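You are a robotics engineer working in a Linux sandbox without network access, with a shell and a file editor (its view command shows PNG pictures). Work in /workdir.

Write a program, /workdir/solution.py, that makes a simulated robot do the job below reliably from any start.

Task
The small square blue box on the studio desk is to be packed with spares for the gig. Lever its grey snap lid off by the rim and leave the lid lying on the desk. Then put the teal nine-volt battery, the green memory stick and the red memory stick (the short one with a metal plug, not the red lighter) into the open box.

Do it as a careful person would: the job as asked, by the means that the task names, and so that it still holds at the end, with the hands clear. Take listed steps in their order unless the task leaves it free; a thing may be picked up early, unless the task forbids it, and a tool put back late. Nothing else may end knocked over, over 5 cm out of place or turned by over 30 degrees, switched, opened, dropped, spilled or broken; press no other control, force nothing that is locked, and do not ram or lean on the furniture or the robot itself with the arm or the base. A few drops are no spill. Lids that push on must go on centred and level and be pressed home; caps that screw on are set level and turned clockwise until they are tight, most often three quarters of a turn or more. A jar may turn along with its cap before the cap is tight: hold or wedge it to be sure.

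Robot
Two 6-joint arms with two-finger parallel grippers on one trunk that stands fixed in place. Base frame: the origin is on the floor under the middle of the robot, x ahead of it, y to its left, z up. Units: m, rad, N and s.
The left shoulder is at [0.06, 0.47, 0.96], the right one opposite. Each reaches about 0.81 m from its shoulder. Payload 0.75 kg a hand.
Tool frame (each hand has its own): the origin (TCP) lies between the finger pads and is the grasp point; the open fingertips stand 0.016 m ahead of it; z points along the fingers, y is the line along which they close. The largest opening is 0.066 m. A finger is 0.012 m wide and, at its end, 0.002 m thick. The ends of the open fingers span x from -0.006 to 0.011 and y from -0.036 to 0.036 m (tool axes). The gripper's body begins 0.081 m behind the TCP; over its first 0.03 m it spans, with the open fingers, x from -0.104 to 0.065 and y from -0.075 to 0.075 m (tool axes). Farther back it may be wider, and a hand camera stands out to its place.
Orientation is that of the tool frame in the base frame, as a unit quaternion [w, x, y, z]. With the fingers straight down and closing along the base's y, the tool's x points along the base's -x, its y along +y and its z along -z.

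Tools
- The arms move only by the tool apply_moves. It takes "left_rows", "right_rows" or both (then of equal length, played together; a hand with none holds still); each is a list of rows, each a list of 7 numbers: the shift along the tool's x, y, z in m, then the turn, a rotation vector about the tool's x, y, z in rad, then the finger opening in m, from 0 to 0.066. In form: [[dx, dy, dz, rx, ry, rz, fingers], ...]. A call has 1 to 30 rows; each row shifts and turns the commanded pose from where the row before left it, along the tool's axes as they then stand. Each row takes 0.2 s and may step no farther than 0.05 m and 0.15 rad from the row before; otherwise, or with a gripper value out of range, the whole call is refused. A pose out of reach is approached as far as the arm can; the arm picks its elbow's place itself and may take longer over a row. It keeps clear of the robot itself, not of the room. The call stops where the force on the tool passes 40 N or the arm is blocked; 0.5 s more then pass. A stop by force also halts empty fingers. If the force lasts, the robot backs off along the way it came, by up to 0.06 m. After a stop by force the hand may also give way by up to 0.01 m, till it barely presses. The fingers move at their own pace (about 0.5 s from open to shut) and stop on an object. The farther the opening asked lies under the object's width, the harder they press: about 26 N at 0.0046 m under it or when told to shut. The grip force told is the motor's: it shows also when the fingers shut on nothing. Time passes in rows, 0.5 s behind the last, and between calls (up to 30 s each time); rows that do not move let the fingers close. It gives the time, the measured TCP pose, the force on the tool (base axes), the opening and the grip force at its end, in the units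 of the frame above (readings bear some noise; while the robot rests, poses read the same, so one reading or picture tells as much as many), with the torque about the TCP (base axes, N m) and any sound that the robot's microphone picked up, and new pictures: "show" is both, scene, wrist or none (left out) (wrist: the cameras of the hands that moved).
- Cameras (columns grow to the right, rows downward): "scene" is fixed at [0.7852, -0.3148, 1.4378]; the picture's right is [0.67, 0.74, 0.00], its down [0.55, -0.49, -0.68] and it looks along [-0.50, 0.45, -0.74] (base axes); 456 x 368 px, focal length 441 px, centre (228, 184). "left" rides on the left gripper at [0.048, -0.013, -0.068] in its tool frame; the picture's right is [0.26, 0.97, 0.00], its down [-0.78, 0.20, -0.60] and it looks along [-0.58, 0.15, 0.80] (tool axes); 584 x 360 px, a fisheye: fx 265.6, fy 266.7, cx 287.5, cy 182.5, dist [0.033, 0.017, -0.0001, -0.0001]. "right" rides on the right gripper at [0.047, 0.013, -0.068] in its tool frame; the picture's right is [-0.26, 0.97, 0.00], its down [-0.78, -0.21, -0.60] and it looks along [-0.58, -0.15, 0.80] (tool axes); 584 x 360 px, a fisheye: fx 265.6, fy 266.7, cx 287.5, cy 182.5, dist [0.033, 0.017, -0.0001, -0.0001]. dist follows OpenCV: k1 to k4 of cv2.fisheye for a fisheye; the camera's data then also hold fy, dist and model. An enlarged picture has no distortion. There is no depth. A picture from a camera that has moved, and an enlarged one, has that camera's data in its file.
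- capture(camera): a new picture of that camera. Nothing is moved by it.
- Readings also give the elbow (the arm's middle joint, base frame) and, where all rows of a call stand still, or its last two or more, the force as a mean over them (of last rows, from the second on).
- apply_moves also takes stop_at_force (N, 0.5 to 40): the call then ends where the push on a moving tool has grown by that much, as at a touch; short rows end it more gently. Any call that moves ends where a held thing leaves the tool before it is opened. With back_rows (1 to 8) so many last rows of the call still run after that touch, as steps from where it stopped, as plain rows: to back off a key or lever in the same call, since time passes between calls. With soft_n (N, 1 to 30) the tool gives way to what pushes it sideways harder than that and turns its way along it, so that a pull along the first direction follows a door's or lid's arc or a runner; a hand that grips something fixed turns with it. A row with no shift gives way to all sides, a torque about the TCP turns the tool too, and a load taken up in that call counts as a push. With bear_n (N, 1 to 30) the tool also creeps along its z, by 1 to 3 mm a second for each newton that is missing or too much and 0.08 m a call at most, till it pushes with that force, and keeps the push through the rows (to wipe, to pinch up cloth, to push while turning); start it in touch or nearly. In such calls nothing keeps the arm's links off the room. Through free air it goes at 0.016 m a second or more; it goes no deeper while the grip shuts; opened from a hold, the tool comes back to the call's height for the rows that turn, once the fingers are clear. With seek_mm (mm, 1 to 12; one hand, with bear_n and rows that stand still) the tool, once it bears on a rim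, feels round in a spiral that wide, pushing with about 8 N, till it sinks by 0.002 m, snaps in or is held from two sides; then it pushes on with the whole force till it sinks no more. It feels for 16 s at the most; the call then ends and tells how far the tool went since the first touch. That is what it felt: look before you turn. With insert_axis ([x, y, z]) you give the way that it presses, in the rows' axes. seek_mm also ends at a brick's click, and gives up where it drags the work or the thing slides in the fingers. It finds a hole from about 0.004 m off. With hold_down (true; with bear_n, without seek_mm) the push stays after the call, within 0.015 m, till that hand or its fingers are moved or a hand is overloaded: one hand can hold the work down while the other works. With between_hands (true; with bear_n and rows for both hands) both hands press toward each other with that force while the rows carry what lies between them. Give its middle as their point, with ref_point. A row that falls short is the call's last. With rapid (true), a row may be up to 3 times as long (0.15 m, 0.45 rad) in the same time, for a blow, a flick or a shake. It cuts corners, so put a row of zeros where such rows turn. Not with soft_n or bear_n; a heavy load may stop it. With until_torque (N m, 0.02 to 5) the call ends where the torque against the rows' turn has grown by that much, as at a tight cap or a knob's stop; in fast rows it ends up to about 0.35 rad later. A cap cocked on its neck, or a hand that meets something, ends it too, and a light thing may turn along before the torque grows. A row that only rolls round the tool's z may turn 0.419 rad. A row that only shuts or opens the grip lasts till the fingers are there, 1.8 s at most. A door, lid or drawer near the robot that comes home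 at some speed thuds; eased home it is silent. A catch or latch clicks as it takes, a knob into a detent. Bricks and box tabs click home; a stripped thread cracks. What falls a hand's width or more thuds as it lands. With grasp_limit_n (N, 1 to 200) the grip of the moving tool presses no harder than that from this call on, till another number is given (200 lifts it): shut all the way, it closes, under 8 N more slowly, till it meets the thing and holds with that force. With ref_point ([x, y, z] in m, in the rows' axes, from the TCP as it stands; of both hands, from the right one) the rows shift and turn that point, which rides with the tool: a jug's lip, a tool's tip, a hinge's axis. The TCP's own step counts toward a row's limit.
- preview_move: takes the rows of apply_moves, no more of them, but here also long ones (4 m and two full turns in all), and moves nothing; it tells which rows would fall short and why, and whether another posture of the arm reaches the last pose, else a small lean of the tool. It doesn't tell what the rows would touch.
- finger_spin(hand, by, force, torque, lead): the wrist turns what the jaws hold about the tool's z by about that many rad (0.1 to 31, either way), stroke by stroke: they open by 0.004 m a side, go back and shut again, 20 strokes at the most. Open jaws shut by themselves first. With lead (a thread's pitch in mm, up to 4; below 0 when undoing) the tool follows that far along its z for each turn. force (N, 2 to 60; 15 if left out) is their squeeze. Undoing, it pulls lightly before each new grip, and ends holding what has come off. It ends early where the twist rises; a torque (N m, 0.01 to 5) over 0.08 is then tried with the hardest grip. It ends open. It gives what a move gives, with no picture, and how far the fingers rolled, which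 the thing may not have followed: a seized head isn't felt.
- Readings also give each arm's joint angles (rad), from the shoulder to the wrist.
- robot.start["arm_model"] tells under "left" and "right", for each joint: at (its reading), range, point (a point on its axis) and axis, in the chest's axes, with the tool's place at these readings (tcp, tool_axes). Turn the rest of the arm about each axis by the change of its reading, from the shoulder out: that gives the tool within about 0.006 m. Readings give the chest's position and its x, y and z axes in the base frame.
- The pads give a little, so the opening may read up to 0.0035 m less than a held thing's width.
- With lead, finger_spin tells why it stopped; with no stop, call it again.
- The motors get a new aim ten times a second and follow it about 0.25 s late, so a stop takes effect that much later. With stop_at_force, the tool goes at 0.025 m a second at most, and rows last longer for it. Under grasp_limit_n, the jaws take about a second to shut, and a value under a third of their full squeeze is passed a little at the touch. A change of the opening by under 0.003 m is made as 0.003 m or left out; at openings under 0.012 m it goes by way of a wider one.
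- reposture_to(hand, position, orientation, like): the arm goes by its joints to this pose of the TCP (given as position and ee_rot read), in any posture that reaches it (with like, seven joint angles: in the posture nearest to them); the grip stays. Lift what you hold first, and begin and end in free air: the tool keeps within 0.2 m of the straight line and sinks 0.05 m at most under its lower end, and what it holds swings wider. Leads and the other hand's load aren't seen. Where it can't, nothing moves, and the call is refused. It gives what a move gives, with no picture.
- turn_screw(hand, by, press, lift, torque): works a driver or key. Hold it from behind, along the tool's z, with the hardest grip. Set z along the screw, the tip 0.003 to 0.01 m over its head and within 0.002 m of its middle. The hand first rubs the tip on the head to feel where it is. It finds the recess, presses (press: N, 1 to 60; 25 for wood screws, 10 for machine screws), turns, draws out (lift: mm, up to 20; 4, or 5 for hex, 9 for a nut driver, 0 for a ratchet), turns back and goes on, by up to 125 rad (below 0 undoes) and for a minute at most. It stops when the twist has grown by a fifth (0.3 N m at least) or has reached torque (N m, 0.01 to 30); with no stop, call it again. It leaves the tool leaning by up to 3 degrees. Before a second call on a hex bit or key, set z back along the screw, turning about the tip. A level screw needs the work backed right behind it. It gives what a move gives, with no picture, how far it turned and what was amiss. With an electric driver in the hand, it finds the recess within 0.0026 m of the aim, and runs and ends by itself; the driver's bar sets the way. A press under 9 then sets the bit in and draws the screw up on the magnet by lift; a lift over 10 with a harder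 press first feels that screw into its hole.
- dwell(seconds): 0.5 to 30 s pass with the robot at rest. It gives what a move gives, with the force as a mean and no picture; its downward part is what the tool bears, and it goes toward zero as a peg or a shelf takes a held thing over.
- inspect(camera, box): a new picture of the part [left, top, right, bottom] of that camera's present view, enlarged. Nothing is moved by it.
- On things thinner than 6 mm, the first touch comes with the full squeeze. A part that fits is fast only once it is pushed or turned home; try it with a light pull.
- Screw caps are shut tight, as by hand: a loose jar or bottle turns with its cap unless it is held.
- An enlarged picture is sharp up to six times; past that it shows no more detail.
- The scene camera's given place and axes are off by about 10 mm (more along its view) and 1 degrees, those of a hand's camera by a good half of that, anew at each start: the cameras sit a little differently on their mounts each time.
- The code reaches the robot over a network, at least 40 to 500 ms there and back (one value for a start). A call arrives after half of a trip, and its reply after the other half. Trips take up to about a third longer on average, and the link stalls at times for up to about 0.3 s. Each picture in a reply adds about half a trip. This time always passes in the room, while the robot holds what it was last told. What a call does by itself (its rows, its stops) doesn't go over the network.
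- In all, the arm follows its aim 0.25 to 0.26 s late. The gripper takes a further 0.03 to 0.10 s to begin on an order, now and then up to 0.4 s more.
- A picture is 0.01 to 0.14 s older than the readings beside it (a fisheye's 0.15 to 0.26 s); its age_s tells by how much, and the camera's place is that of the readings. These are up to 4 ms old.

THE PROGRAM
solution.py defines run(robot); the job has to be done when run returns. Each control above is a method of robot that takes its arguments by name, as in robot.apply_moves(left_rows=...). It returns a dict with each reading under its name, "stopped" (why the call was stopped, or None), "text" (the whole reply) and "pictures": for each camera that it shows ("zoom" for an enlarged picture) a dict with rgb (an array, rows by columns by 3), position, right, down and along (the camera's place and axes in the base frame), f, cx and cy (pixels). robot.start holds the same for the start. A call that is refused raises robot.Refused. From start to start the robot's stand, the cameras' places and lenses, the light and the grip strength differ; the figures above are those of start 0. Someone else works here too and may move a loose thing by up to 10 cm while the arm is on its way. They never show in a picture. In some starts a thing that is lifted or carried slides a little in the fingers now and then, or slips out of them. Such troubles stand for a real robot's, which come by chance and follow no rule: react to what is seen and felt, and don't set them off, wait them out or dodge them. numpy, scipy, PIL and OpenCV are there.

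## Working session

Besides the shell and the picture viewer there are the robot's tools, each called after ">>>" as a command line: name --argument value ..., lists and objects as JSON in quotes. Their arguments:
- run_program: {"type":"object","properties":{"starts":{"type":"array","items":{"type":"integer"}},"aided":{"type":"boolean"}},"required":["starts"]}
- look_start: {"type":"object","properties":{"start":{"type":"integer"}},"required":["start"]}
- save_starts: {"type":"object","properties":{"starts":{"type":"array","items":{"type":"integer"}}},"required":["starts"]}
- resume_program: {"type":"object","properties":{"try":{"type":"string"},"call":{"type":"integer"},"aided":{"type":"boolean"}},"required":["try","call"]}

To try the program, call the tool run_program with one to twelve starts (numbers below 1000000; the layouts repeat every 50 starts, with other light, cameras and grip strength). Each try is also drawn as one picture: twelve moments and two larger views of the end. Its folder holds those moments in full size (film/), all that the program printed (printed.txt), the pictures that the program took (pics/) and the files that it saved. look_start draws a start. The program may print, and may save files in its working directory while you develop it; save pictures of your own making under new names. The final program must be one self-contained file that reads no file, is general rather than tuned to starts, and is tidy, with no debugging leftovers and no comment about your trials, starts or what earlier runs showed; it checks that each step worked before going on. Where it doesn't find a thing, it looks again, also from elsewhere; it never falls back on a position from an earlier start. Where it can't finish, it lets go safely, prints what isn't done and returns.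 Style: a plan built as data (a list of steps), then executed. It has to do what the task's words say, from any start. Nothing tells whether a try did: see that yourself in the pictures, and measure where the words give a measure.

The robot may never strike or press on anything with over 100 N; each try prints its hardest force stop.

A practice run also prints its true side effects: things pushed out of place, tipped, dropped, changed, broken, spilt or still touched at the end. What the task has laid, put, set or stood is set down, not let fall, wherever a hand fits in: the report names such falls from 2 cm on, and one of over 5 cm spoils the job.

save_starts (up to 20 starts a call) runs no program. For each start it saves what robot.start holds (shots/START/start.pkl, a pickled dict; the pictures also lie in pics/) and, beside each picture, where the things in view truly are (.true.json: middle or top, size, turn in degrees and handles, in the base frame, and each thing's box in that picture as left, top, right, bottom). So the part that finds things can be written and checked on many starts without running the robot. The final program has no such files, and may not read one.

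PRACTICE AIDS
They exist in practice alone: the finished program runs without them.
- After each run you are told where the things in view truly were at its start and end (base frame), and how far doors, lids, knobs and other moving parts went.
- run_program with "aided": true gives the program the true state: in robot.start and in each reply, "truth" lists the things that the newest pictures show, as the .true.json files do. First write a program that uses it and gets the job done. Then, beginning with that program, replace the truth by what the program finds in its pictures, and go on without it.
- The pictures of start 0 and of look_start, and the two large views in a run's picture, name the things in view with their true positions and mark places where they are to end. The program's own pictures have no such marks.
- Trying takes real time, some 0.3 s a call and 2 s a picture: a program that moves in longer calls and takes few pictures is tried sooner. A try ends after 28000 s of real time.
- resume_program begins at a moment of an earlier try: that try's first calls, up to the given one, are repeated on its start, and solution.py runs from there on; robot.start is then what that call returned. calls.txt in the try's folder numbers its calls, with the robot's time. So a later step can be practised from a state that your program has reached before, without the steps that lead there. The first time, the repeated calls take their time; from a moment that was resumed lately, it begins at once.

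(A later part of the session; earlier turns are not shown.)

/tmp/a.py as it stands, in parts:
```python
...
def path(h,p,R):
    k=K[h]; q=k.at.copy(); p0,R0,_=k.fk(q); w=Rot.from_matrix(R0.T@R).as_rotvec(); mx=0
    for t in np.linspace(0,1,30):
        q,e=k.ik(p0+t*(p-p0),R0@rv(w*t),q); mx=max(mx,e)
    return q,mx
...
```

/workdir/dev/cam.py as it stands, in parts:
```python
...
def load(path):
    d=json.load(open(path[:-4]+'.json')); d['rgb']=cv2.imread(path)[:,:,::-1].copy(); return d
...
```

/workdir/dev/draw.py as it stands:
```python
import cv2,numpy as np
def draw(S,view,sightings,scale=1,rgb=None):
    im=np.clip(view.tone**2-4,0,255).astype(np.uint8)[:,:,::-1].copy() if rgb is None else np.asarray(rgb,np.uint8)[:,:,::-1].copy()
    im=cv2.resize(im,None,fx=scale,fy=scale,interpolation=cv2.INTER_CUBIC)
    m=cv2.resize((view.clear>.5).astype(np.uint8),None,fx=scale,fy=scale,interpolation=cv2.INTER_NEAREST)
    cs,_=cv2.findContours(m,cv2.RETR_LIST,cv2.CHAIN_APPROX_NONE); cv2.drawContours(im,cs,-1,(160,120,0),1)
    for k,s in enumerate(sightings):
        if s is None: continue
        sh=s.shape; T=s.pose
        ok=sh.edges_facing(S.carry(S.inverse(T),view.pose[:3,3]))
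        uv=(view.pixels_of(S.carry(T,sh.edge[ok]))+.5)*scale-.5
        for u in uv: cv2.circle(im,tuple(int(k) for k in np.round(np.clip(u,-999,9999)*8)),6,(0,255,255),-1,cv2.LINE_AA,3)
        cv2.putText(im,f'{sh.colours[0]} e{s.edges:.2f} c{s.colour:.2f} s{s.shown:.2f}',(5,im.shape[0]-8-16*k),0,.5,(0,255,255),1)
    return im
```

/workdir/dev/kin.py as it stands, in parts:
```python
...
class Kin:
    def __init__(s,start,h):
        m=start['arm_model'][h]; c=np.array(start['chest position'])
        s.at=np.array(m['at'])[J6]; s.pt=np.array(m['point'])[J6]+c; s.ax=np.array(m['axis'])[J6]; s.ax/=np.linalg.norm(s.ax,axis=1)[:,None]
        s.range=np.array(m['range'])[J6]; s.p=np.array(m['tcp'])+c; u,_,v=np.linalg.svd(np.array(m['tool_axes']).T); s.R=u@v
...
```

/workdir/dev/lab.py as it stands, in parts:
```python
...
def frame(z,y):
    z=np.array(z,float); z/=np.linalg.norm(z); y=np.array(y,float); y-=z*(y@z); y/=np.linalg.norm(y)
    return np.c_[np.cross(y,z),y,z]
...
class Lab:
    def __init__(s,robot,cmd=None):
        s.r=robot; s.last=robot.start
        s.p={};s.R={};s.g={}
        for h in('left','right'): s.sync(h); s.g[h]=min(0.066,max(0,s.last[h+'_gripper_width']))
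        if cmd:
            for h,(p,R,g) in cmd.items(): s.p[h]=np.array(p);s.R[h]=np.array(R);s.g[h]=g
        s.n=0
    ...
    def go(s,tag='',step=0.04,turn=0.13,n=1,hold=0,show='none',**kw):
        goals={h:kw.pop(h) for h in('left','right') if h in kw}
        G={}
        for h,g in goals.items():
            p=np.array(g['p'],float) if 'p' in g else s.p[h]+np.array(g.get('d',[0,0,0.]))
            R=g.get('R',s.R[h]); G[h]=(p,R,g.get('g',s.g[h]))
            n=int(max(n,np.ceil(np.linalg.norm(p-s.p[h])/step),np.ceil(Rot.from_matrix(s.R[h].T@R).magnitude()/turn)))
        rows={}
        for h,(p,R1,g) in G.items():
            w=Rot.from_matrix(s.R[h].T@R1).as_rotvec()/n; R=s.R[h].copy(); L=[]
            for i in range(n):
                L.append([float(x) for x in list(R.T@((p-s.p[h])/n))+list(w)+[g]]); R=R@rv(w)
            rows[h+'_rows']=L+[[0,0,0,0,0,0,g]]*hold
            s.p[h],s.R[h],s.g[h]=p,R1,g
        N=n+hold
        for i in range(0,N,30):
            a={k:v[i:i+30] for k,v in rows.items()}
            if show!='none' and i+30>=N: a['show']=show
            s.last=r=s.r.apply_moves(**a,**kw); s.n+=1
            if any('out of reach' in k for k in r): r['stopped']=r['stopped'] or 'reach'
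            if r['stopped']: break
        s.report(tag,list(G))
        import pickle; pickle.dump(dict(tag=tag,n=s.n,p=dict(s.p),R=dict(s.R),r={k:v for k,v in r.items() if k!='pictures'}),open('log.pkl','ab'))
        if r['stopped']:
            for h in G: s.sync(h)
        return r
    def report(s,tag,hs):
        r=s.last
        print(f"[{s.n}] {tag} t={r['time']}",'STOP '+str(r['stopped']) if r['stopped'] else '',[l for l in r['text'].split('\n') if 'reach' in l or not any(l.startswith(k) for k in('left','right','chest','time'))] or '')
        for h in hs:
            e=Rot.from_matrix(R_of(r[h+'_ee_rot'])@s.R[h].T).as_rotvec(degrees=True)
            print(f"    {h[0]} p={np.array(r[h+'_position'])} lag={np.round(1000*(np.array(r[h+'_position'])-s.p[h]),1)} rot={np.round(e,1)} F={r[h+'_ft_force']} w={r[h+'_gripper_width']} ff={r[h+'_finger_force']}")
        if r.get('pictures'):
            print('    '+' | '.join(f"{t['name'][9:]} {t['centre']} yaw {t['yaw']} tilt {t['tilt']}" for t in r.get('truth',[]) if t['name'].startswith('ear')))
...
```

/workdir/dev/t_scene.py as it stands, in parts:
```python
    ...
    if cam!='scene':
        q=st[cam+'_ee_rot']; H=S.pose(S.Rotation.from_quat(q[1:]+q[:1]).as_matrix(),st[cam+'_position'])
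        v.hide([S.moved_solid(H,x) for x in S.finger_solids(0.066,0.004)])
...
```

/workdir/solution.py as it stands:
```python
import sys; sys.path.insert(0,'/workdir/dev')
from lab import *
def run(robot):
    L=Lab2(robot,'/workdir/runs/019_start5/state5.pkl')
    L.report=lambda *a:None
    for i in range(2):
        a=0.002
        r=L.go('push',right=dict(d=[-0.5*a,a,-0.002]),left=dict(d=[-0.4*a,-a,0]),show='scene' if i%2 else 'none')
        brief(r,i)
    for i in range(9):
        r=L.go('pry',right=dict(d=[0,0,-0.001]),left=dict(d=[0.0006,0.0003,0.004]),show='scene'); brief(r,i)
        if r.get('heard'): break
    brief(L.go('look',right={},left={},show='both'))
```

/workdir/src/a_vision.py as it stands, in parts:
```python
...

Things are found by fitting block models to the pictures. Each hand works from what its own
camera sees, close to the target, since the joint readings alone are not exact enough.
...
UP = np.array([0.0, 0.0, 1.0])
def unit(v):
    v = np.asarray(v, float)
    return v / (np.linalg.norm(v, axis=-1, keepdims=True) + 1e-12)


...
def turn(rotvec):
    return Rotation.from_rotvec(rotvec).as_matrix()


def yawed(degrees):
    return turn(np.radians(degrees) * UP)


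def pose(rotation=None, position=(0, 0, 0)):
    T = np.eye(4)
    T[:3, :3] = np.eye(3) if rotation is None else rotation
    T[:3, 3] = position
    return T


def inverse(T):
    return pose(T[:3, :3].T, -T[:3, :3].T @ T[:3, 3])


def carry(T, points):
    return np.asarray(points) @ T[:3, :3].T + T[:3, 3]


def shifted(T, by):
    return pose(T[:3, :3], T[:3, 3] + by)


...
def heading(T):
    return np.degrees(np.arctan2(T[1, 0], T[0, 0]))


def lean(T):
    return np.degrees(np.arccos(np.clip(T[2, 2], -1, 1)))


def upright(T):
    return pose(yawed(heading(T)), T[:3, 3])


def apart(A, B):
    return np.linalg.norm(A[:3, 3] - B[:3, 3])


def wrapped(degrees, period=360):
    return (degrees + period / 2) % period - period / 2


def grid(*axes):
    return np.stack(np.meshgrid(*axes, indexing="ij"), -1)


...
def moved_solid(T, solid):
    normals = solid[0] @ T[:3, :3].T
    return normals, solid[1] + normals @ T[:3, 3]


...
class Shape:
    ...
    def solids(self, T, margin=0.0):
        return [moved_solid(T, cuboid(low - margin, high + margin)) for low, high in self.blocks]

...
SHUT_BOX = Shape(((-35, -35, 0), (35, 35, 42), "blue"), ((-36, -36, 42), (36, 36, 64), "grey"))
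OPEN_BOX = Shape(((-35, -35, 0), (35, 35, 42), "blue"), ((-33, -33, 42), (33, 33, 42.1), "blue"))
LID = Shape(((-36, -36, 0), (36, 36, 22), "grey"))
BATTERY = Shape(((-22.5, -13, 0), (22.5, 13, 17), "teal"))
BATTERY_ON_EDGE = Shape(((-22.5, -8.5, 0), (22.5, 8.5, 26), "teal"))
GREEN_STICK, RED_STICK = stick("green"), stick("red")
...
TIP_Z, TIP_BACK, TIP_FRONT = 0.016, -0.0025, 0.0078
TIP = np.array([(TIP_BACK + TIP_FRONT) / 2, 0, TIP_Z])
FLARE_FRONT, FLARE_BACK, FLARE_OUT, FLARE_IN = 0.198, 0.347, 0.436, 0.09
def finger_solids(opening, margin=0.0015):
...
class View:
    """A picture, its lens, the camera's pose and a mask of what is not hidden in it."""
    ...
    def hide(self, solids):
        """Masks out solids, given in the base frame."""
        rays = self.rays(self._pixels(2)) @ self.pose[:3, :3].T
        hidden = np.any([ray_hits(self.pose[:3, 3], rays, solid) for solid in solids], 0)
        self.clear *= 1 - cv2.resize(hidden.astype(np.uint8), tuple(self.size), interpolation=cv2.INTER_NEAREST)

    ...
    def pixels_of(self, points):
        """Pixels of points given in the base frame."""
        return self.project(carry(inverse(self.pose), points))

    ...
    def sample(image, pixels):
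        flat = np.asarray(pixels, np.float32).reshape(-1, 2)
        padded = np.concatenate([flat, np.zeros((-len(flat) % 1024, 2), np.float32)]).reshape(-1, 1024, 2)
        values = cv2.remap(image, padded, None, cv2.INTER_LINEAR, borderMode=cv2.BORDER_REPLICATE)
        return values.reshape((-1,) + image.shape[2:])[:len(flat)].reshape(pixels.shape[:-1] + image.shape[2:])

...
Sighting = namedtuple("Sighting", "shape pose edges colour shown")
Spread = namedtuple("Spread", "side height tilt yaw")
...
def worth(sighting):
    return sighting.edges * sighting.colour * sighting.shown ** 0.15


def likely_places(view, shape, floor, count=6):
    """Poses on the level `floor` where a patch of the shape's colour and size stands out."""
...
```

```bash
cd /workdir; cat > src/b_robot.py <<'E'


# ---------------------------------------------------------------- bare places on the desk

DESK_CELL = 0.003
DESK_PATCH = grid(*[np.arange(-0.24, 0.2401, DESK_CELL)] * 2, [0.0])[:, :, 0]


def bare_desk(sights):
    """A map around the box, from (view, box pose) pairs: 1 where the desk is bare, 0.5 where unseen."""
    radius = np.linalg.norm(DESK_PATCH, axis=-1)
    ring = (radius > 0.055) & (radius < 0.085)
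    bare = np.full(radius.shape, -1.0)
    for view, box in sights:
        view.hide(box.shape.solids(box.pose, 0.004))
        pixels = view.pixels_of(box.pose[:3, 3] + DESK_PATCH)
        seen = view.sample(view.clear, pixels) > 0.99
        if (seen & ring).sum() < 100:
            continue
        a, b, light = (view.sample(channel, pixels) for channel in view.hue)
        like_desk = seen
        for channel, tolerance in ((a, 0.35), (b, 0.15), (np.log(light + 8), 0.85)):
            like_desk = like_desk & (abs(channel - np.median(channel[seen & ring])) < tolerance)
        slope = np.linalg.norm(np.gradient(view.sample(view.tone, pixels), axis=(0, 1)), axis=(0, 3))
        smooth = like_desk & (slope < 0.6)
        _, regions = cv2.connectedComponents(smooth.astype(np.uint8), connectivity=4)
        joined = smooth & np.isin(regions, regions[ring])
        bare = np.where(seen, np.maximum(bare, joined), bare)
    return np.where(radius < 0.05, 0, np.where(bare < 0, 0.5, bare))


def bare_spots(bare, radius, wanted):
    """Offsets from the box, ordered by how bare the desk is around them and how near they are to `wanted`."""
    cells = int(radius / DESK_CELL)
    disc = cv2.getStructuringElement(cv2.MORPH_ELLIPSE, (2 * cells + 1,) * 2).astype(float)
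    share = cv2.filter2D(bare, -1, disc / disc.sum(), borderType=cv2.BORDER_CONSTANT)
    cost = (1 - share + 3 * np.linalg.norm(DESK_PATCH - wanted, axis=-1))[::2, ::2].ravel()
    good = share[::2, ::2].ravel() > 0.6
    return DESK_PATCH[::2, ::2].reshape(-1, 3)[good][np.argsort(cost[good])]


# ---------------------------------------------------------------- the arms

FULL_OPENING = 0.066


def aimed(azimuth, pitch, roll=0):
    """Fingers toward the azimuth and `pitch` degrees below the horizon. At roll 0 the jaws close level."""
    return yawed(azimuth) @ turn([0, np.radians(pitch - 90), 0]) @ np.diag([-1.0, 1, -1]) @ yawed(roll)


def tips_at(rotation, place):
    return pose(rotation, place - rotation @ TIP)


def backed_off(tool, distance):
    return shifted(tool, -distance * tool[:3, 2])


class Arm:
    """What is known of one arm. Poses are in the base frame as this arm's own camera sees it."""

    def __init__(self, name, start):
        model = start["arm_model"][name]
        joints = np.array(model["point"])
        self.name, self.side = name, 1 if name == "left" else -1
        self.shoulder = joints[1] + start["chest position"]
        self.span = np.linalg.norm(joints[3] - joints[1]) + np.linalg.norm(joints[5] - joints[3])
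        self.hand_length = np.linalg.norm(model["tcp"] - joints[5])
        self.read(start)
        self.command, self.opening = self.reading, float(np.clip(self.width, 0, FULL_OPENING))
        self.mount = inverse(self.reading) @ View(start["pictures"][name]).pose
        self.level = np.eye(3)
        self.load = None

    def read(self, reply):
        w, x, y, z = reply[self.name + "_ee_rot"]
        self.reading = pose(Rotation.from_quat([x, y, z, w]).as_matrix(), reply[self.name + "_position"])
        self.width, self.squeeze = reply[self.name + "_gripper_width"], reply[self.name + "_finger_force"]

    @property
    def tool(self):
        return pose(self.level @ self.reading[:3, :3], self.reading[:3, 3])

    def command_for(self, goal):
        """The command that brings the tool to the goal: the soft joints trail it, most when rising."""
        lead = self.command[:3, 3] - self.reading[:3, 3]
        rise = goal[2, 3] - self.reading[2, 3]
        if rise > 0.003:
            lead[2] = max(lead[2], 0.014)
        elif rise < -0.003:
            lead[2] = min(lead[2], -0.002)
        return pose(self.level.T @ goal[:3, :3], goal[:3, 3] + lead)

    def bearing(self, place):
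        return np.degrees(np.arctan2(*(place - self.shoulder)[1::-1]))

    def reaches(self, tool, spare=0.016):
        return np.linalg.norm(backed_off(tool, self.hand_length)[:3, 3] - self.shoulder) < self.span - spare

    def steepest(self, place, azimuth):
        """The steepest pitch at which the fingertips reach the place and a little above it, or 0."""
        if abs(wrapped(azimuth - self.bearing(place))) > 100:
            return 0
        return next((pitch for pitch in range(90, 39, -2)
                     if self.reaches(tips_at(aimed(azimuth, pitch), place + 0.06 * UP))), 0)

    def view(self, picture):
        view = View(picture)
        view.pose = self.tool @ self.mount
        view.hide([moved_solid(self.tool, solid) for solid in finger_solids(max(self.width, 0))])
        return view

    def level_by(self, upright_thing):
        """Corrects the hand's tilt from a thing that stands upright, and gives that thing's corrected pose."""
        tilt = turn(np.cross(upright_thing[:3, 2], UP))
        in_tool = inverse(self.tool) @ upright_thing
        self.level = tilt @ self.level
        return self.tool @ in_tool

    def holds(self, width):
        return self.squeeze > 3 and -0.005 < self.width - width < 0.004


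# ---------------------------------------------------------------- planning grips and placings

Thing = namedtuple("Thing", "name shapes")
Grip = namedtuple("Grip", "quarter_turns pitch")
Load = namedtuple("Load", "shape in_tool width pitch")

INNER_HALF, RIM, BOX_FLOOR = 0.033, 0.042, 0.002
LEAST_PACKING_PITCH = 60


def grips(arm, item):
    """The ways the arm can take the item, steepest first. Even quarter turns close on its long sides."""
    options = [Grip(k, arm.steepest(item.pose[:3, 3], heading(item.pose) + 90 * k)) for k in range(4)]
    return sorted((grip for grip in options if grip.pitch), key=lambda grip: -grip.pitch + 25 * (grip.quarter_turns % 2))


def grip_pose(item, grip):
    """The tool's pose for the grip, with the lowest corner of the fingertips just over the item's underside."""
    rotation = aimed(heading(item.pose) + 90 * grip.quarter_turns, grip.pitch)
    height = max(item.shape.size[2] - 0.013, 0.001) + abs(rotation[2, 0]) * (TIP_FRONT - TIP[0])
    return tips_at(rotation, item.pose[:3, 3] + height * UP)


def packing_grip(arm, item, box):
    """A grip with which the arm can both take the item and lower it level into the box, or None."""
    at_box = arm.steepest(box.pose[:3, 3], arm.bearing(box.pose[:3, 3])) - 2
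    options = [Grip(k, min(pitch, at_box)) for k, pitch in grips(arm, item) if k % 2 == 0]
    return next((grip for grip in options if grip.pitch >= LEAST_PACKING_PITCH), None)


def resting(load, rotation, place):
    """The tool's pose that has the load's middle over the place, and its lowest corner at that height."""
    held = pose(rotation) @ load.in_tool
    return pose(rotation, place - np.r_[carry(held, load.shape.middle)[:2], carry(held, load.shape.corners)[:, 2].min()])


def packing_pose(arm, load, box, bed):
    """The tool's pose in the box's frame that sets the load on the bed with the most room to the walls."""
    depth = np.arange(0, 0.05, 0.002)[:, None]
    fingers = np.vstack([[x, side * (load.width / 2 + 0.003), TIP_Z] + depth * [flare, side * FLARE_OUT, -1]
                         for side in (-1, 1) for x, flare in ((TIP_FRONT, FLARE_FRONT), (TIP_BACK, -FLARE_BACK))])
    options = []
    for azimuth in range(-180, 180, 10):
        swing = abs(wrapped(heading(box) + azimuth - arm.bearing(box[:3, 3])))
        for gap in np.arange(0.002, 0.015, 0.003):
            tool = resting(load, aimed(azimuth, load.pitch), (bed + gap) * UP)
            body, tips = carry(tool @ load.in_tool, load.shape.corners), carry(tool, fingers)
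            points = np.vstack([body + 0.003, body - 0.003, tips[tips[:, 2] < RIM + 0.002]])[:, :2]
            room = INNER_HALF - np.ptp(points, axis=0).max() / 2
            tool = shifted(tool, -np.r_[points.max(0) + points.min(0), 0] / 2)
            if swing < 95 and arm.reaches(shifted(box @ tool, 0.05 * UP), 0.008):
                options.append((min(room, 0.006) - 0.25 * gap - 1e-5 * swing, tool))
    if not options:
        raise Setback("the box is out of reach")
    return max(options, key=lambda option: option[0])[1]


# ---------------------------------------------------------------- the job

class Setback(Exception):
    """A step did not work out; it may be tried again."""


BOX = Thing("box", (SHUT_BOX, OPEN_BOX))
BOX_LID = Thing("lid", (LID,))
NINE_VOLT = Thing("battery", (BATTERY, BATTERY_ON_EDGE))
GREEN = Thing("green memory stick", (GREEN_STICK,))
RED = Thing("red memory stick", (RED_STICK,))

USUAL_DESK_HEIGHT = 0.75
NEAR, IN_HAND = Spread(0.007, 0.007, 0.04, 0.08), Spread(0.003, 0.003, 0.12, 0.04)

# Where each hand's lower fingertip goes on the way to the lid: (out from the box's middle, over the desk).
LEVER_STATIONS = [((0.085, 0.110), (0.075, 0.120)), ((0.065, 0.065), (0.060, 0.082)),
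                  ((0.048, 0.043), (0.045, 0.060)), ((0.0385, 0.0365), (0.0395, 0.0475))]
WEDGE_OPENING, PIVOT_OPENING, LEVER_PITCH = 0.045, 0.018, 32
LID_BITE = 0.014


def convincing(sighting):
    return sighting is not None and sighting.edges > 0.55 and sighting.colour > 0.35 and sighting.shown > 0.3


class Job:
    def __init__(self, robot):
        self.robot = robot
        self.left, self.right = self.arms = Arm("left", robot.start), Arm("right", robot.start)
        self.known = {}
        self.desk = USUAL_DESK_HEIGHT
        self.bed = BOX_FLOOR
        self.lid_touched = False

    # ---- moving

    def drive(self, commands, openings=None, step=0.04, rest=0, pictures=False):
        """Moves the hands in straight lines to the commanded poses; gives the robot's last reply."""
        for arm, opening in (openings or {}).items():
            arm.opening = opening
        for _ in range(8):
            turns = {arm: Rotation.from_matrix(arm.command[:3, :3].T @ goal[:3, :3]).as_rotvec()
                     for arm, goal in commands.items()}
            count = int(max(max(apart(arm.command, goal) / step, np.linalg.norm(turns[arm]) / 0.12)
                            for arm, goal in commands.items())) + 1
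            now, rows = min(count, 30 - rest), {}
            for arm, goal in commands.items():
                shift, own = (goal[:3, 3] - arm.command[:3, 3]) / count, []
                for _ in range(now):
                    own.append([*(shift @ arm.command[:3, :3]), *(turns[arm] / count), arm.opening])
                    arm.command = pose(arm.command[:3, :3] @ turn(turns[arm] / count), arm.command[:3, 3] + shift)
                rows[arm.name + "_rows"] = np.array(own + [[0] * 6 + [arm.opening]] * rest).tolist()
            reply = self.robot.apply_moves(**rows, show="wrist" if pictures and now == count else "none")
            for arm in self.arms:
                arm.read(reply)
            if reply["stopped"] or any("out of reach" in key for key in reply):
                for arm in commands:
                    arm.command = arm.reading
                raise Setback(reply["stopped"] or "a pose is out of reach")
            if now == count:
                return reply
        raise Setback("the way is too long")

    def go(self, goals, openings=None, step=0.04, within=None, pictures=False):
        """Brings the tools to the goals, correcting from the readings till they are `within` that distance."""
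        for _ in range(4 if within else 1):
            reply = self.drive({arm: arm.command_for(goal) for arm, goal in goals.items()}, openings, step,
                               rest=1, pictures=pictures and not within)
            if not within or all(apart(arm.tool, goal) < within for arm, goal in goals.items()):
                break
        return self.look(*goals, reply=reply) if pictures else None

    def set_jaws(self, arm, opening):
        self.drive({arm: arm.command}, {arm: opening}, rest=2)

    def rise(self, arm, height=0.11, step=0.025):
        """Lifts the tool straight up till it is at least that high over the desk."""
        missing = self.desk + height - arm.tool[2, 3]
        if missing > 0.005:
            goal = shifted(arm.tool, missing * UP)
            while not arm.reaches(goal, 0.006):
                goal = shifted(goal, 0.003 * unit(arm.shoulder - goal[:3, 3]))
            self.go({arm: goal}, step=step)

    def park(self, *arms):
        for arm in arms or self.arms:
            home = pose(aimed(0, 90), [0.3, 0.3 * arm.side, self.desk + 0.24])
            if apart(arm.tool, home) > 0.05:
                self.rise(arm, 0.13)
                arm.level = np.eye(3)
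                self.go({arm: home})

    def take_turn(self, arm):
        """Gets the other arm out of the way, and this one high enough to travel."""
        self.park(self.left if arm is self.right else self.right)
        self.rise(arm, 0.12)

    # ---- looking

    def look(self, *arms, reply=None):
        pictures = (reply or {}).get("pictures") or {}
        return {arm: arm.view(pictures.get(arm.name) or self.robot.capture(camera=arm.name)["pictures"][arm.name])
                for arm in arms}

    def scene(self):
        return View(self.robot.capture(camera="scene")["pictures"]["scene"])

    def spot(self, view, thing, expected=None):
        """The thing in this view, near where it is expected or else anywhere on the desk; or None."""
        near = expected and best_sighting(view, expected.shape, [expected.pose] * 3, NEAR)
        if convincing(near) and worth(near) > 0.55:
            return near
        floor = self.desk + (0 if thing is BOX else 0.02)
        options = [near]
        for shape in thing.shapes:
            spread = Spread(shape.size[1] / 5, 0.025, 0.04, 0.5 if shape.size[0] == shape.size[1] else 2.0)
            options.append(best_sighting(view, shape, likely_places(view, shape, floor), spread))
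        return max((s for s in options if convincing(s) and abs(s.pose[2, 3] - floor) < 0.045 and lean(s.pose) < 20),
                   key=worth, default=None)

    def note(self, arm, view, thing, expected=None):
        """Looks for the thing in a hand's view and remembers it where it is seen."""
        seen = self.spot(view, thing, expected or self.known.get(thing))
        if seen is None:
            return None
        if thing is BOX:
            place = arm.level_by(seen.pose)
            view.pose, self.desk = arm.tool @ arm.mount, place[2, 3]
        else:
            place = pose(seen.pose[:3, :3], carry(seen.pose, seen.shape.middle) - seen.shape.middle)
        self.known[thing] = seen._replace(pose=upright(place))
        return self.known[thing]

    def follow(self, arm, view, thing, before, tolerance):
        """The thing as the hand sees it now, provided that it is still about where it was before."""
        seen = self.note(arm, view, thing, before)
        if seen is None:
            self.known.pop(thing, None)
            raise Setback(f"the {thing.name} is not where it was")
        if apart(seen.pose, before.pose) > tolerance or seen.shape is not before.shape:
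            raise Setback(f"the {thing.name} has moved")
        return seen

    def lookout(self, arm, x, y):
        place = np.array([x, y, self.desk + 0.19])
        return tips_at(aimed(0, min(max(arm.steepest(place, 0), 50), 80)), place)

    def find(self, thing, around=None):
        """Where the thing is, as last seen or by looking from one place after another."""
        if thing not in self.known:
            hint = self.spot(self.scene(), thing) or around or self.known.get(BOX)
            x, y = hint.pose[:2, 3] if hint else (0.45, 0.0)
            places = [(x - 0.06, y)] + [(x, y) for x in (0.38, 0.3, 0.46) for y in (-0.13, 0.13)]
            for x, y in places:
                arm = self.left if y > 0 else self.right
                lookout = self.lookout(arm, x, y)
                if arm.reaches(lookout):
                    self.take_turn(arm)
                    if self.note(arm, self.go({arm: lookout}, {arm: 0.05}, pictures=True)[arm], thing):
                        break
            else:
                raise Setback(f"the {thing.name} is nowhere in sight")
        return self.known[thing]

    def survey(self, arm):
        """Looks at the box from above and from the scene camera; gives the box and the map of bare desk."""
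        x, y = self.find(BOX).pose[:2, 3]
        self.take_turn(arm)
        view = self.go({arm: self.lookout(arm, x - 0.08, y + 0.03 * arm.side)}, {arm: 0.06}, pictures=True)[arm]
        box = self.note(arm, view, BOX)
        if box is None:
            del self.known[BOX]
            raise Setback("the box is not where it was")
        scene = self.scene()
        from_afar = self.spot(scene, BOX, box)
        return box, bare_desk([(view, box)] + ([(scene, from_afar)] if from_afar else []))

    # ---- steps: getting ready

    def calibrate(self):
        """Finds where each hand's camera sits, from the fingertips' outlines at several openings."""
        shots = {arm: [] for arm in self.arms}
        for opening, shift in ((0.06, 0.0), (0.045, -0.02), (0.025, -0.02)):
            reply = self.drive({arm: shifted(arm.command, [shift, 0, 0.005]) for arm in self.arms},
                               dict.fromkeys(self.arms, opening), rest=3, pictures=True)
            for arm in self.arms:
                shots[arm].append((View(reply["pictures"][arm.name]), arm.width))
        for arm in self.arms:
            mount, share = fit_mount(shots[arm], inverse(arm.reading) @ shots[arm][-1][0].pose)
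            if share < 0.55:
                raise Setback(f"the {arm.name} camera does not show its fingertips clearly")
            arm.mount = mount

    # ---- steps: the lid

    def open_box(self):
        box, bare = self.survey(self.left)
        if box.shape is SHUT_BOX:
            frames = self.close_in(box)
            self.spring_snap(frames)
            self.lever_up(frames[self.left])
            self.lay_lid(frames[self.left], bare)
        self.check_lid()

    def lever_pose(self, arm, frame, out, height):
        """The hand comes from its own side with one finger over the other; the lower tip is at the given place."""
        wedging = arm is self.left
        opening = WEDGE_OPENING if wedging else PIVOT_OPENING
        for swing, pitch in [(0, LEVER_PITCH)] if wedging else [(0, 40), (10, 40), (20, 40), (20, 36), (30, 34)]:
            rotation = aimed(-arm.side * (90 - swing), pitch, -90 * arm.side)
            to_upper = rotation[:, 1] * np.sign(rotation[2, 1]) * opening / 2
            if arm.reaches(frame @ tips_at(rotation, [0, 0.02 * arm.side, 0.06] + to_upper), 0.008):
                return frame @ tips_at(rotation, [0, out * arm.side, height] + to_upper)
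        raise Setback("the box is out of reach")

    def close_in(self, box):
        """Brings a left fingertip under the near rim and the right ones onto the far rim, looking on the way."""
        squared = lambda seen: pose(yawed(wrapped(heading(seen.pose), 90)), seen.pose[:3, 3])
        seen = dict.fromkeys(self.arms, box)
        for k, station in enumerate(LEVER_STATIONS):
            views = self.go({arm: self.lever_pose(arm, squared(seen[arm]), *place)
                             for arm, place in zip(self.arms, station)},
                            {self.left: WEDGE_OPENING, self.right: PIVOT_OPENING}, step=0.012 if k else 0.04,
                            pictures=True)
            seen = {arm: self.follow(arm, views[arm], BOX, seen[arm], 0.012 if k else 0.05) for arm in self.arms}
        return {arm: squared(seen[arm]) for arm in self.arms}

    def spring_snap(self, frames):
        """Presses the far rim against the finger braced under the near rim till the snap lets go."""
        self.lid_touched = True
        marks = {arm: inverse(frames[arm]) @ self.lever_pose(arm, frames[arm], 0, 0) for arm in self.arms}
        offset = lambda arm: (inverse(frames[arm]) @ arm.tool)[:3, 3] - marks[arm][:3, 3]
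        sprung = False
        for _ in range(18):
            overhang = 0.071 - offset(self.left)[1] + offset(self.right)[1]
            if sprung and overhang > LID_BITE - 0.001:
                return
            commands = {}
            for arm in self.arms:
                advance = 0.002 if not sprung else 0.003 if arm is self.right else 0
                shift = [-0.5 * advance - np.clip(0.3 * offset(arm)[0], -0.001, 0.001), -arm.side * advance, 0]
                commands[arm] = shifted(arm.command, frames[arm][:3, :3] @ shift)
            sprung = bool(self.drive(commands).get("heard")) or sprung
            strain = [abs((arm.command - arm.reading)[:3, 3] @ frames[arm][:3, 1]) for arm in self.arms]
            if max(strain) > 0.016:
                break
        raise Setback("the lid's snap did not let go")

    def lever_up(self, frame):
        """Pinches the freed rim and lifts it, so that the lid swings up about its far edge and comes away."""
        left, right = self.arms
        self.go({right: shifted(right.tool, 0.02 * UP)}, step=0.02)
        self.go({right: backed_off(shifted(right.tool, 0.04 * UP), 0.05)})
        self.set_jaws(left, 0.034)
        self.set_jaws(left, 0.012)
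        for lift in (0.025, 0.03):
            self.go({left: shifted(left.tool, lift * UP)}, step=0.01)
        if not left.holds(LID.size[2]):
            raise Setback("the lid is not in the fingers")

    def lay_lid(self, frame, bare):
        """Sets the lid's low edge on a bare spot, lowers the rim on the finger under it and draws that out."""
        left, back = self.left, frame[:3, 1]
        spots = [spot for spot in bare_spots(bare, 0.05, 0.11 * back) if spot @ back > 0.09 or abs(spot @ frame[:3, 0]) > 0.09]
        if not spots:
            raise Setback("there is no room for the lid")
        target = shifted(frame, spots[0])
        out = LID.size[1] / 2 - LID_BITE
        edge_drop = (LID.size[1] - LID_BITE) * np.sin(np.radians(LEVER_PITCH - 2))
        jaws = (WEDGE_OPENING - left.width) / 2 * np.array([np.sin(np.radians(LEVER_PITCH)), -np.cos(np.radians(LEVER_PITCH))])
        over = self.lever_pose(left, target, *([out, 0] + jaws))
        self.go({left: shifted(over, (left.tool[2, 3] - over[2, 3]) * UP)}, step=0.02)
        if not left.holds(LID.size[2]):
            raise Setback("the lid slipped out of the fingers")
        self.go({left: shifted(over, (edge_drop - 0.002) * UP)}, step=0.012, within=0.004)
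        self.set_jaws(left, 0.03)
        lowered = self.lever_pose(left, target, out + 0.006, 0.003)
        self.go({left: lowered}, {left: WEDGE_OPENING}, step=0.006)
        self.go({left: shifted(lowered, 0.02 * back)}, step=0.008)
        self.go({left: shifted(lowered, 0.045 * back + 0.025 * UP)}, step=0.015)
        self.known[BOX_LID] = Sighting(LID, target, 1, 1, 1)
        self.known[BOX] = self.known[BOX]._replace(shape=OPEN_BOX)

    def check_lid(self):
        box, _ = self.survey(self.left)
        lid = self.note(self.left, self.look(self.left)[self.left], BOX_LID)
        if box.shape is not OPEN_BOX or lid is None or abs(lid.pose[2, 3] - box.pose[2, 3]) > 0.012:
            raise Setback("the lid is not lying on the desk")

    # ---- steps: the spares

    def pack(self, thing):
        choice = self.packer(thing)
        if choice is None:
            self.pass_over(thing)
            choice = self.packer(thing)
        if choice is None:
            raise Setback(f"no hand reaches both the {thing.name} and the box")
        arm, grip = choice
        self.pick(arm, thing, grip)
        self.lower_into_box(arm, thing)

    def packer(self, thing):
        box, item = self.find(BOX), self.find(thing)
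        options = [(arm, packing_grip(arm, item, box)) for arm in self.arms]
        return max((option for option in options if option[1]), key=lambda option: option[1].pitch, default=None)

    def pick(self, arm, thing, grip):
        item = self.known[thing]
        width, azimuth = item.shape.size[1 - grip.quarter_turns % 2], heading(item.pose) + 90 * grip.quarter_turns
        opening = min(width + 0.022, FULL_OPENING)
        self.take_turn(arm)
        for distance, tolerance in ((0.11, 0.035), (0.06, 0.02), (0.028, 0.012), (0, 0.008)):
            goal = backed_off(grip_pose(item, grip), distance)
            view = self.go({arm: goal}, {arm: opening}, step=0.04 if distance > 0.1 else 0.012,
                           within=None if distance else 0.002, pictures=True)[arm]
            item = self.follow(arm, view, thing, item, tolerance)
            grip = grip._replace(quarter_turns=round(wrapped(azimuth - heading(item.pose)) / 90))
        in_tool = inverse(arm.tool) @ item.pose
        self.set_jaws(arm, 0.0)
        del self.known[thing]
        if not arm.holds(width):
            raise Setback(f"the fingers missed the {thing.name}")
        arm.load = Load(item.shape, shifted(in_tool, [0, -carry(in_tool, item.shape.middle)[1], 0]), width, grip.pitch)
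        self.rise(arm, max(0.082, arm.tool[2, 3] - self.desk + 0.025), step=0.015)
        self.check_load(arm, thing)

    def check_load(self, arm, thing, view=None):
        """Makes sure that the thing is still held, sees how it lies in the fingers and masks it in the view."""
        if not arm.holds(arm.load.width):
            raise Setback(f"the {thing.name} slipped out of the fingers")
        if view:
            seen = best_sighting(view, arm.load.shape, [arm.tool @ arm.load.in_tool] * 3, IN_HAND)
            if convincing(seen):
                arm.load = arm.load._replace(in_tool=inverse(arm.tool) @ seen.pose)
            view.hide(arm.load.shape.solids(arm.tool @ arm.load.in_tool, 0.002))

    def let_go(self, arm):
        self.set_jaws(arm, min(arm.load.width + 0.007, FULL_OPENING))
        left_at = Sighting(arm.load.shape, arm.tool @ arm.load.in_tool, 1, 1, 1)
        arm.load = None
        self.rise(arm, 0.09)
        return left_at

    def pass_over(self, thing):
        """One hand moves the thing to a bare spot from which a hand can pack it."""
        options = [(arm, grip) for arm in self.arms for grip in grips(arm, self.find(thing))[:1]]
        if not options:
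            raise Setback(f"the {thing.name} is out of reach")
        arm, grip = max(options, key=lambda option: option[1].pitch)
        box, bare = self.survey(arm)
        place, azimuth, pitch = self.shared_spot(arm, self.known[thing], grip, box, bare)
        self.pick(arm, thing, grip)
        goal = lambda: resting(arm.load, aimed(azimuth, pitch), np.r_[place[:2], self.desk])
        view = self.go({arm: shifted(goal(), 0.06 * UP)}, step=0.025, pictures=True)[arm]
        self.check_load(arm, thing, view)
        self.go({arm: shifted(goal(), 0.02 * UP)}, step=0.012)
        self.go({arm: goal()}, step=0.008, within=0.003)
        self.check_load(arm, thing)
        left_at = self.let_go(arm)
        self.known[thing] = left_at._replace(pose=upright(left_at.pose))

    def shared_spot(self, arm, item, grip, box, bare):
        for offset in bare_spots(bare, 0.04, [-0.07, 0.05 * arm.side, 0])[:300]:
            place = box.pose[:3, 3] + offset
            for swing in (0, 30, -30, 60, -60):
                azimuth = arm.bearing(place) + swing
                pitch = min(arm.steepest(place, azimuth), grip.pitch + 10)
                there = item._replace(pose=pose(yawed(azimuth - 90 * grip.quarter_turns), place))
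                if (np.linalg.norm(offset) > 0.088 and pitch >= grip.pitch - 10
                        and any(packing_grip(other, there, box) for other in self.arms)):
                    return place, azimuth, pitch
        raise Setback("there is no bare spot that both hands reach")

    def lower_into_box(self, arm, thing):
        box, depth = self.known[BOX], RIM - self.bed
        for distance, tolerance in ((0.035, 0.04), (0, 0.012)):
            goal = box.pose @ packing_pose(arm, arm.load, box.pose, self.bed)
            view = self.go({arm: backed_off(shifted(goal, (depth + 0.012) * UP), distance)},
                           step=0.025 if distance else 0.012, pictures=True)[arm]
            self.check_load(arm, thing, view)
            box = self.follow(arm, view, BOX, box, tolerance)
        goal = box.pose @ packing_pose(arm, arm.load, box.pose, self.bed)
        self.go({arm: shifted(goal, (depth + 0.002) * UP)}, step=0.008, within=0.0025)
        self.go({arm: goal}, step=0.008, within=0.003)
        self.check_load(arm, thing)
        left_at = self.let_go(arm)
        view = self.go({arm: backed_off(shifted(goal, 0.04 * UP), 0.05)}, {arm: 0.05}, pictures=True)[arm]
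        box = self.note(arm, view, BOX) or box
        seen = best_sighting(view, left_at.shape, [left_at.pose] * 4, Spread(0.008, 0.006, 0.15, 0.3))
        middle = carry(inverse(box.pose) @ seen.pose, seen.shape.middle)
        if seen.colour < 0.3 or abs(middle[:2]).max() > INNER_HALF or middle[2] > RIM + 0.006:
            raise Setback(f"the {thing.name} is not seen in the box")
        self.bed += left_at.shape.size[2]

    # ---- after a setback

    def recover(self):
        for arm in self.arms:
            arm.load = None
            self.set_jaws(arm, max(arm.opening, 0.04))
            self.rise(arm)


Step = namedtuple("Step", "what action things")
TRIES = 5
PLAN = [
    Step("find where the hand cameras sit", Job.calibrate, ()),
    Step("lever the lid off and lay it on the desk", Job.open_box, ()),
    Step("put the battery into the box", Job.pack, (NINE_VOLT,)),
    Step("put the green memory stick into the box", Job.pack, (GREEN,)),
    Step("put the red memory stick into the box", Job.pack, (RED,)),
    Step("take the hands clear", Job.park, ()),
]


def carry_out(job, step):
    for _ in range(TRIES):
        try:
            step.action(job, *step.things)
            return True
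        except Setback as setback:
            print(f"{step.what}: {setback}")
            job.recover()
    return False


def run(robot):
    job = Job(robot)
    for k, step in enumerate(PLAN):
        if not carry_out(job, step):
            job.park()
            print("Not done:", "; ".join(left.what for left in PLAN[k:-1]))
            return
    print("Done.")
E
cat > dev/hook.py <<'E'


# ======== development hook
import sys as _sys, pickle as _pk, time as _tm
_sys.path.insert(0,'/workdir/dev')
from draw import draw as _draw
np.set_printoptions(precision=1,suppress=True,linewidth=200)
class _NS: pass
_S=_NS(); _S.carry=carry; _S.inverse=inverse
_log=open('trace.txt','w'); _st=dict(n=0,k=0,truth='')
def _p(*a): print(f"[{_st['n']}]",*a,file=_log,flush=True)
class _Robot:
    def __init__(s,r): s.r=r; s.start=r.start; s.Refused=r.Refused
    def __getattr__(s,name):
        def f(**kw):
            r=getattr(s.r,name)(**kw); _st['n']+=1
            if r.get('truth'):
                t=' | '.join(f"{t['name'].replace('ear plug ','').replace('nine volt ','').replace('memory ','')} {np.round(np.array(t['centre'])*1e3).astype(int).tolist()} y{t['yaw']:.0f} t{t['tilt']}" for t in r['truth'] if t['name'][:4] in('ear ','nine','memo'))
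                if t!=_st['truth']: _p('      TRUE',t); _st['truth']=t
            return r
        return f
def _wrap(name):
    f=getattr(Job,name)
    def g(self,*a,**k):
        _p('==',name,*[getattr(x,'name',x if isinstance(x,Grip) else '') for x in a]); return f(self,*a,**k)
    setattr(Job,name,g)
for _n in 'survey close_in spring_snap lever_up lay_lid check_lid pick let_go pass_over lower_into_box recover'.split():
    if hasattr(Job,_n): _wrap(_n)
_drive=Job.drive
def _d(self,commands,*a,**k):
    r={}
    try: r=_drive(self,commands,*a,**k); return r
    except Setback as e: _p('   STOP',e); raise
    finally: _p('  ',' '.join(f"{x.name[0]} {x.reading[:3,3]*1e3} lag{(x.reading-x.command)[:3,3]*1e3} w{x.width*1e3:.1f} f{x.squeeze:.0f} F{np.round(r.get(x.name+'_ft_force',[0]))}" for x in commands),r.get('heard') or '')
Job.drive=_d
_go=Job.go
def _g(self,goals,*a,**k):
    r=_go(self,goals,*a,**k)
    if k.get('within'): _p('      err',*[(x.tool-g)[:3,3]*1e3 for x,g in goals.items()])
    return r
Job.go=_g
_bs=best_sighting
def best_sighting(view,shape,guesses,spread):
    s=_bs(view,shape,guesses,spread); _st['k']+=1
    name=[k for k,v in globals().items() if v is shape][0]
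    tag=f"v{_st['n']:03d}_{_st['k']:03d}_{name}"
    if s is not None:
        _p(f"      {tag} {'near' if spread is NEAR else 'hand' if spread is IN_HAND else 'wide'} e{s.edges:.2f} c{s.colour:.2f} s{s.shown:.2f} at{s.pose[:3,3]*1e3} yaw{heading(s.pose):.1f} lean{lean(s.pose):.1f} d{(s.pose-guesses[0])[:3,3]*1e3}")
    cv2.imwrite(tag+'.jpg',_draw(_S,view,[s],1,view.rgb),[cv2.IMWRITE_JPEG_QUALITY,88])
    _pk.dump(dict(pic=view.pic,pose=view.pose,clear=view.clear>.5,shape=name,guesses=guesses,spread=tuple(spread),got=s and s[1:]),open(tag+'.pkl','wb'))
    return s
_vi=View.__init__
def _v(self,picture): _vi(self,picture); self.rgb=picture['rgb']; self.pic=picture
View.__init__=_v
_fm=fit_mount
def fit_mount(shots,nominal):
    T,q=_fm(shots,nominal); _p('   mount',(T-nominal)[:3,3]*1e3,round(q,2)); return T,q
_bd=bare_desk
def bare_desk(s):
    b=_bd(s); _st['k']+=1
    ims=[np.clip(v.sample(np.asarray(v.rgb,np.float32),v.pixels_of(x.pose[:3,3]+DESK_PATCH))*v.sample(v.clear,v.pixels_of(x.pose[:3,3]+DESK_PATCH))[...,None],0,255).astype(np.uint8)[:,:,::-1] for v,x in s]
    cv2.imwrite(f"bare{_st['n']:03d}.png",np.hstack([cv2.cvtColor((b*255).astype(np.uint8),cv2.COLOR_GRAY2BGR)]+ims)); return b
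_run=run
def run(robot):
    t=_tm.process_time(); _run(_Robot(robot)); _p('cpu',_tm.process_time()-t)
E
cat > build.sh <<'E'
#!/bin/bash
cd /workdir; cat src/a_vision.py src/b_robot.py > solution.py; [ "$1" = clean ] || cat dev/hook.py >> solution.py; python3 -m py_compile solution.py && wc -l solution.py
E
chmod +x build.sh; ./build.sh; df -h /workdir | tail -1
```

```text
1124 solution.py
/dev/vda        252G  1.8G   80G   3% /
```

>>> run_program --starts '[5]' --aided true

```text
start 5: the program crashed; ended at 68 s after 49 calls; force stops 1, the hardest at 40 N; side effects: pick tub lid is still touched; picture: runs/025_start5/film.png
truly, at the start (base frame, m): ear plug box middle [0.44, 0.08, 0.771], turned -90.0 degrees; nine volt battery middle [0.48, -0.14, 0.792], turned -90.0 degrees; memory stick middle [0.426, -0.08, 0.787], turned -90.0 degrees; memory stick middle [0.516, -0.07, 0.787], turned -90.0 degrees; laptop lid middle [0.476, -0.191, 0.78], turned to -0.0 degrees (shut 0.0, open 103.0); ear plug box lid middle [0.44, 0.08, 0.803], turned -90.0 degrees; laptop middle [0.483, -0.191, 0.761], turned -86.0 degrees; white adapter lead middle [0.515, 0.027, 0.759]; usb plug middle [0.516, 0.02, 0.754], turned 80.0 degrees; jack plug middle [0.572, 0.006, 0.754], turned 13.0 degrees; usb plug middle [0.624, -0.019, 0.754], turned 38.0 degrees; video adapter middle [0.57, 0.115, 0.755], turned 76.0 degrees; loose usb cable middle [0.61, 0.131, 0.755]
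truly, at the end (base frame, m): ear plug box middle [0.441, 0.079, 0.771], turned -82.0 degrees; nine volt battery middle [0.48, -0.14, 0.792], turned -90.0 degrees; memory stick middle [0.426, -0.08, 0.787], turned -90.0 degrees; memory stick middle [0.516, -0.07, 0.787], turned -90.0 degrees; ear plug box lid middle [0.446, 0.11, 0.822], turned -178.0 degrees; white adapter lead middle [0.515, 0.027, 0.759]; usb plug middle [0.516, 0.02, 0.754], turned 80.0 degrees; video adapter middle [0.57, 0.115, 0.755], turned 76.0 degrees; jack plug middle [0.572, 0.006, 0.754], turned 13.0 degrees; loose usb cable middle [0.61, 0.131, 0.755]; usb plug middle [0.624, -0.019, 0.754], turned 38.0 degrees; usb plug middle [0.627, 0.265, 0.754], turned -62.0 degrees; loose audio cable middle [0.702, 0.108, 0.763]; loose usb cable middle [0.703, 0.081, 0.758]; lighter middle [0.699, 0.032, 0.757], turned -164.0 degrees; laptop lid middle [0.476, -0.191, 0.78], turned to -0.0 degrees (shut 0.0, open 103.0)
truly, parts that move: laptop lid turns from 0 (shut) to 103 (open) degrees: -0 at the start, -0 to -0 on the way, -0 at the end; kick fader slides from 0 (shut) to 80 (open) mm: -0 at the start, -0 to -0 on the way, -0 at the end; first f key turns from 0 (shut) to 4 (open) degrees: -0 at the start, -0 to -0 on the way, -0 at the end; snare fader slides from 0 (shut) to 80 (open) mm: -0 at the start, -0 to -0 on the way, -0 at the end; first g key turns from 0 (shut) to 4 (open) degrees: -0 at the start, -0 to -0 on the way, -0 at the end; first f sharp key turns from 0 (shut) to 6 (open) degrees: -0 at the start, -0 to -0 on the way, -0 at the end; hats fader slides from 0 (shut) to 80 (open) mm: -0 at the start, -0 to -0 on the way, -0 at the end; first g sharp key turns from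 0 (shut) to 6 (open) degrees: -0 at the start, -0 to -0 on the way, -0 at the end
 lid's snap did not let go
Traceback (most recent call last):
  File "solution.py", line 1044, in carry_out
    step.action(job, *step.things)
    ~~~~~~~~~~~^^^^^^^^^^^^^^^^^^^
  File "solution.py", line 824, in open_box
    self.spring_snap(frames)
    ~~~~~~~~~~~~~~~~^^^^^^^^
  File "solution.py", line 1084, in g
    _p('==',name,*[getattr(x,'name',x if isinstance(x,Grip) else '') for x in a]); return f(self,*a,**k)
                                                                                          ~^^^^^^^^^^^^^
  File "solution.py", line 871, in spring_snap
    raise Setback("the lid's snap did not let go")
<run_path>.Setback: the lid's snap did not let go

During handling of the above exception, another exception occurred:

Traceback (most recent call last):
  File "solution.py", line 1124, in run
    t=_tm.process_time(); _run(_Robot(robot)); _p('cpu',_tm.process_time()-t)
                          ~~~~^^^^^^^^^^^^^^^
  File "solution.py", line 1055, in run
    if not carry_out(job, step):
           ~~~~~~~~~^^^^^^^^^^^
  File "solution.py", line 1048, in carry_out
    job.recover()
    ~~~~~~~~~~~^^
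  File "solution.py", line 1084, in g
    _p('==',name,*[getattr(x,'name',x if isinstance(x,Grip) else '') for x in a]); return f(self,*a,**k)
                                                                                          ~^^^^^^^^^^^^^
  File "solution.py", line 1026, in recover
    self.rise(arm)
    ~~~~~~~~~^^^^^
  File "solution.py", line 707, in rise
    self.go({arm: goal}, step=step)
    ~~~~~~~^^^^^^^^^^^^^^^^^^^^^^^^
  File "solution.py", line 1097, in _g
    r=_go(self,goals,*a,**k)
  File "solution.py", line 691, in go
    reply = self.drive({arm: arm.command_for(goal) for arm, goal in goals.items()}, openings, step,
  File "solution.py", line 1091, in _d
    try: r=_drive(self,commands,*a,**k); return r
           ~~~~~~^^^^^^^^^^^^^^^^^^^^^^
  File "solution.py", line 683, in drive
    raise Setback(reply["stopped"] or "a pose is out of reach")
<run_path>.Setback: stopped in row 4 (left hand): the force on the tool passed its limit at 40 N (the readings are from after the stop) (hand on the other arm); the commanded pose is now the measured one
```

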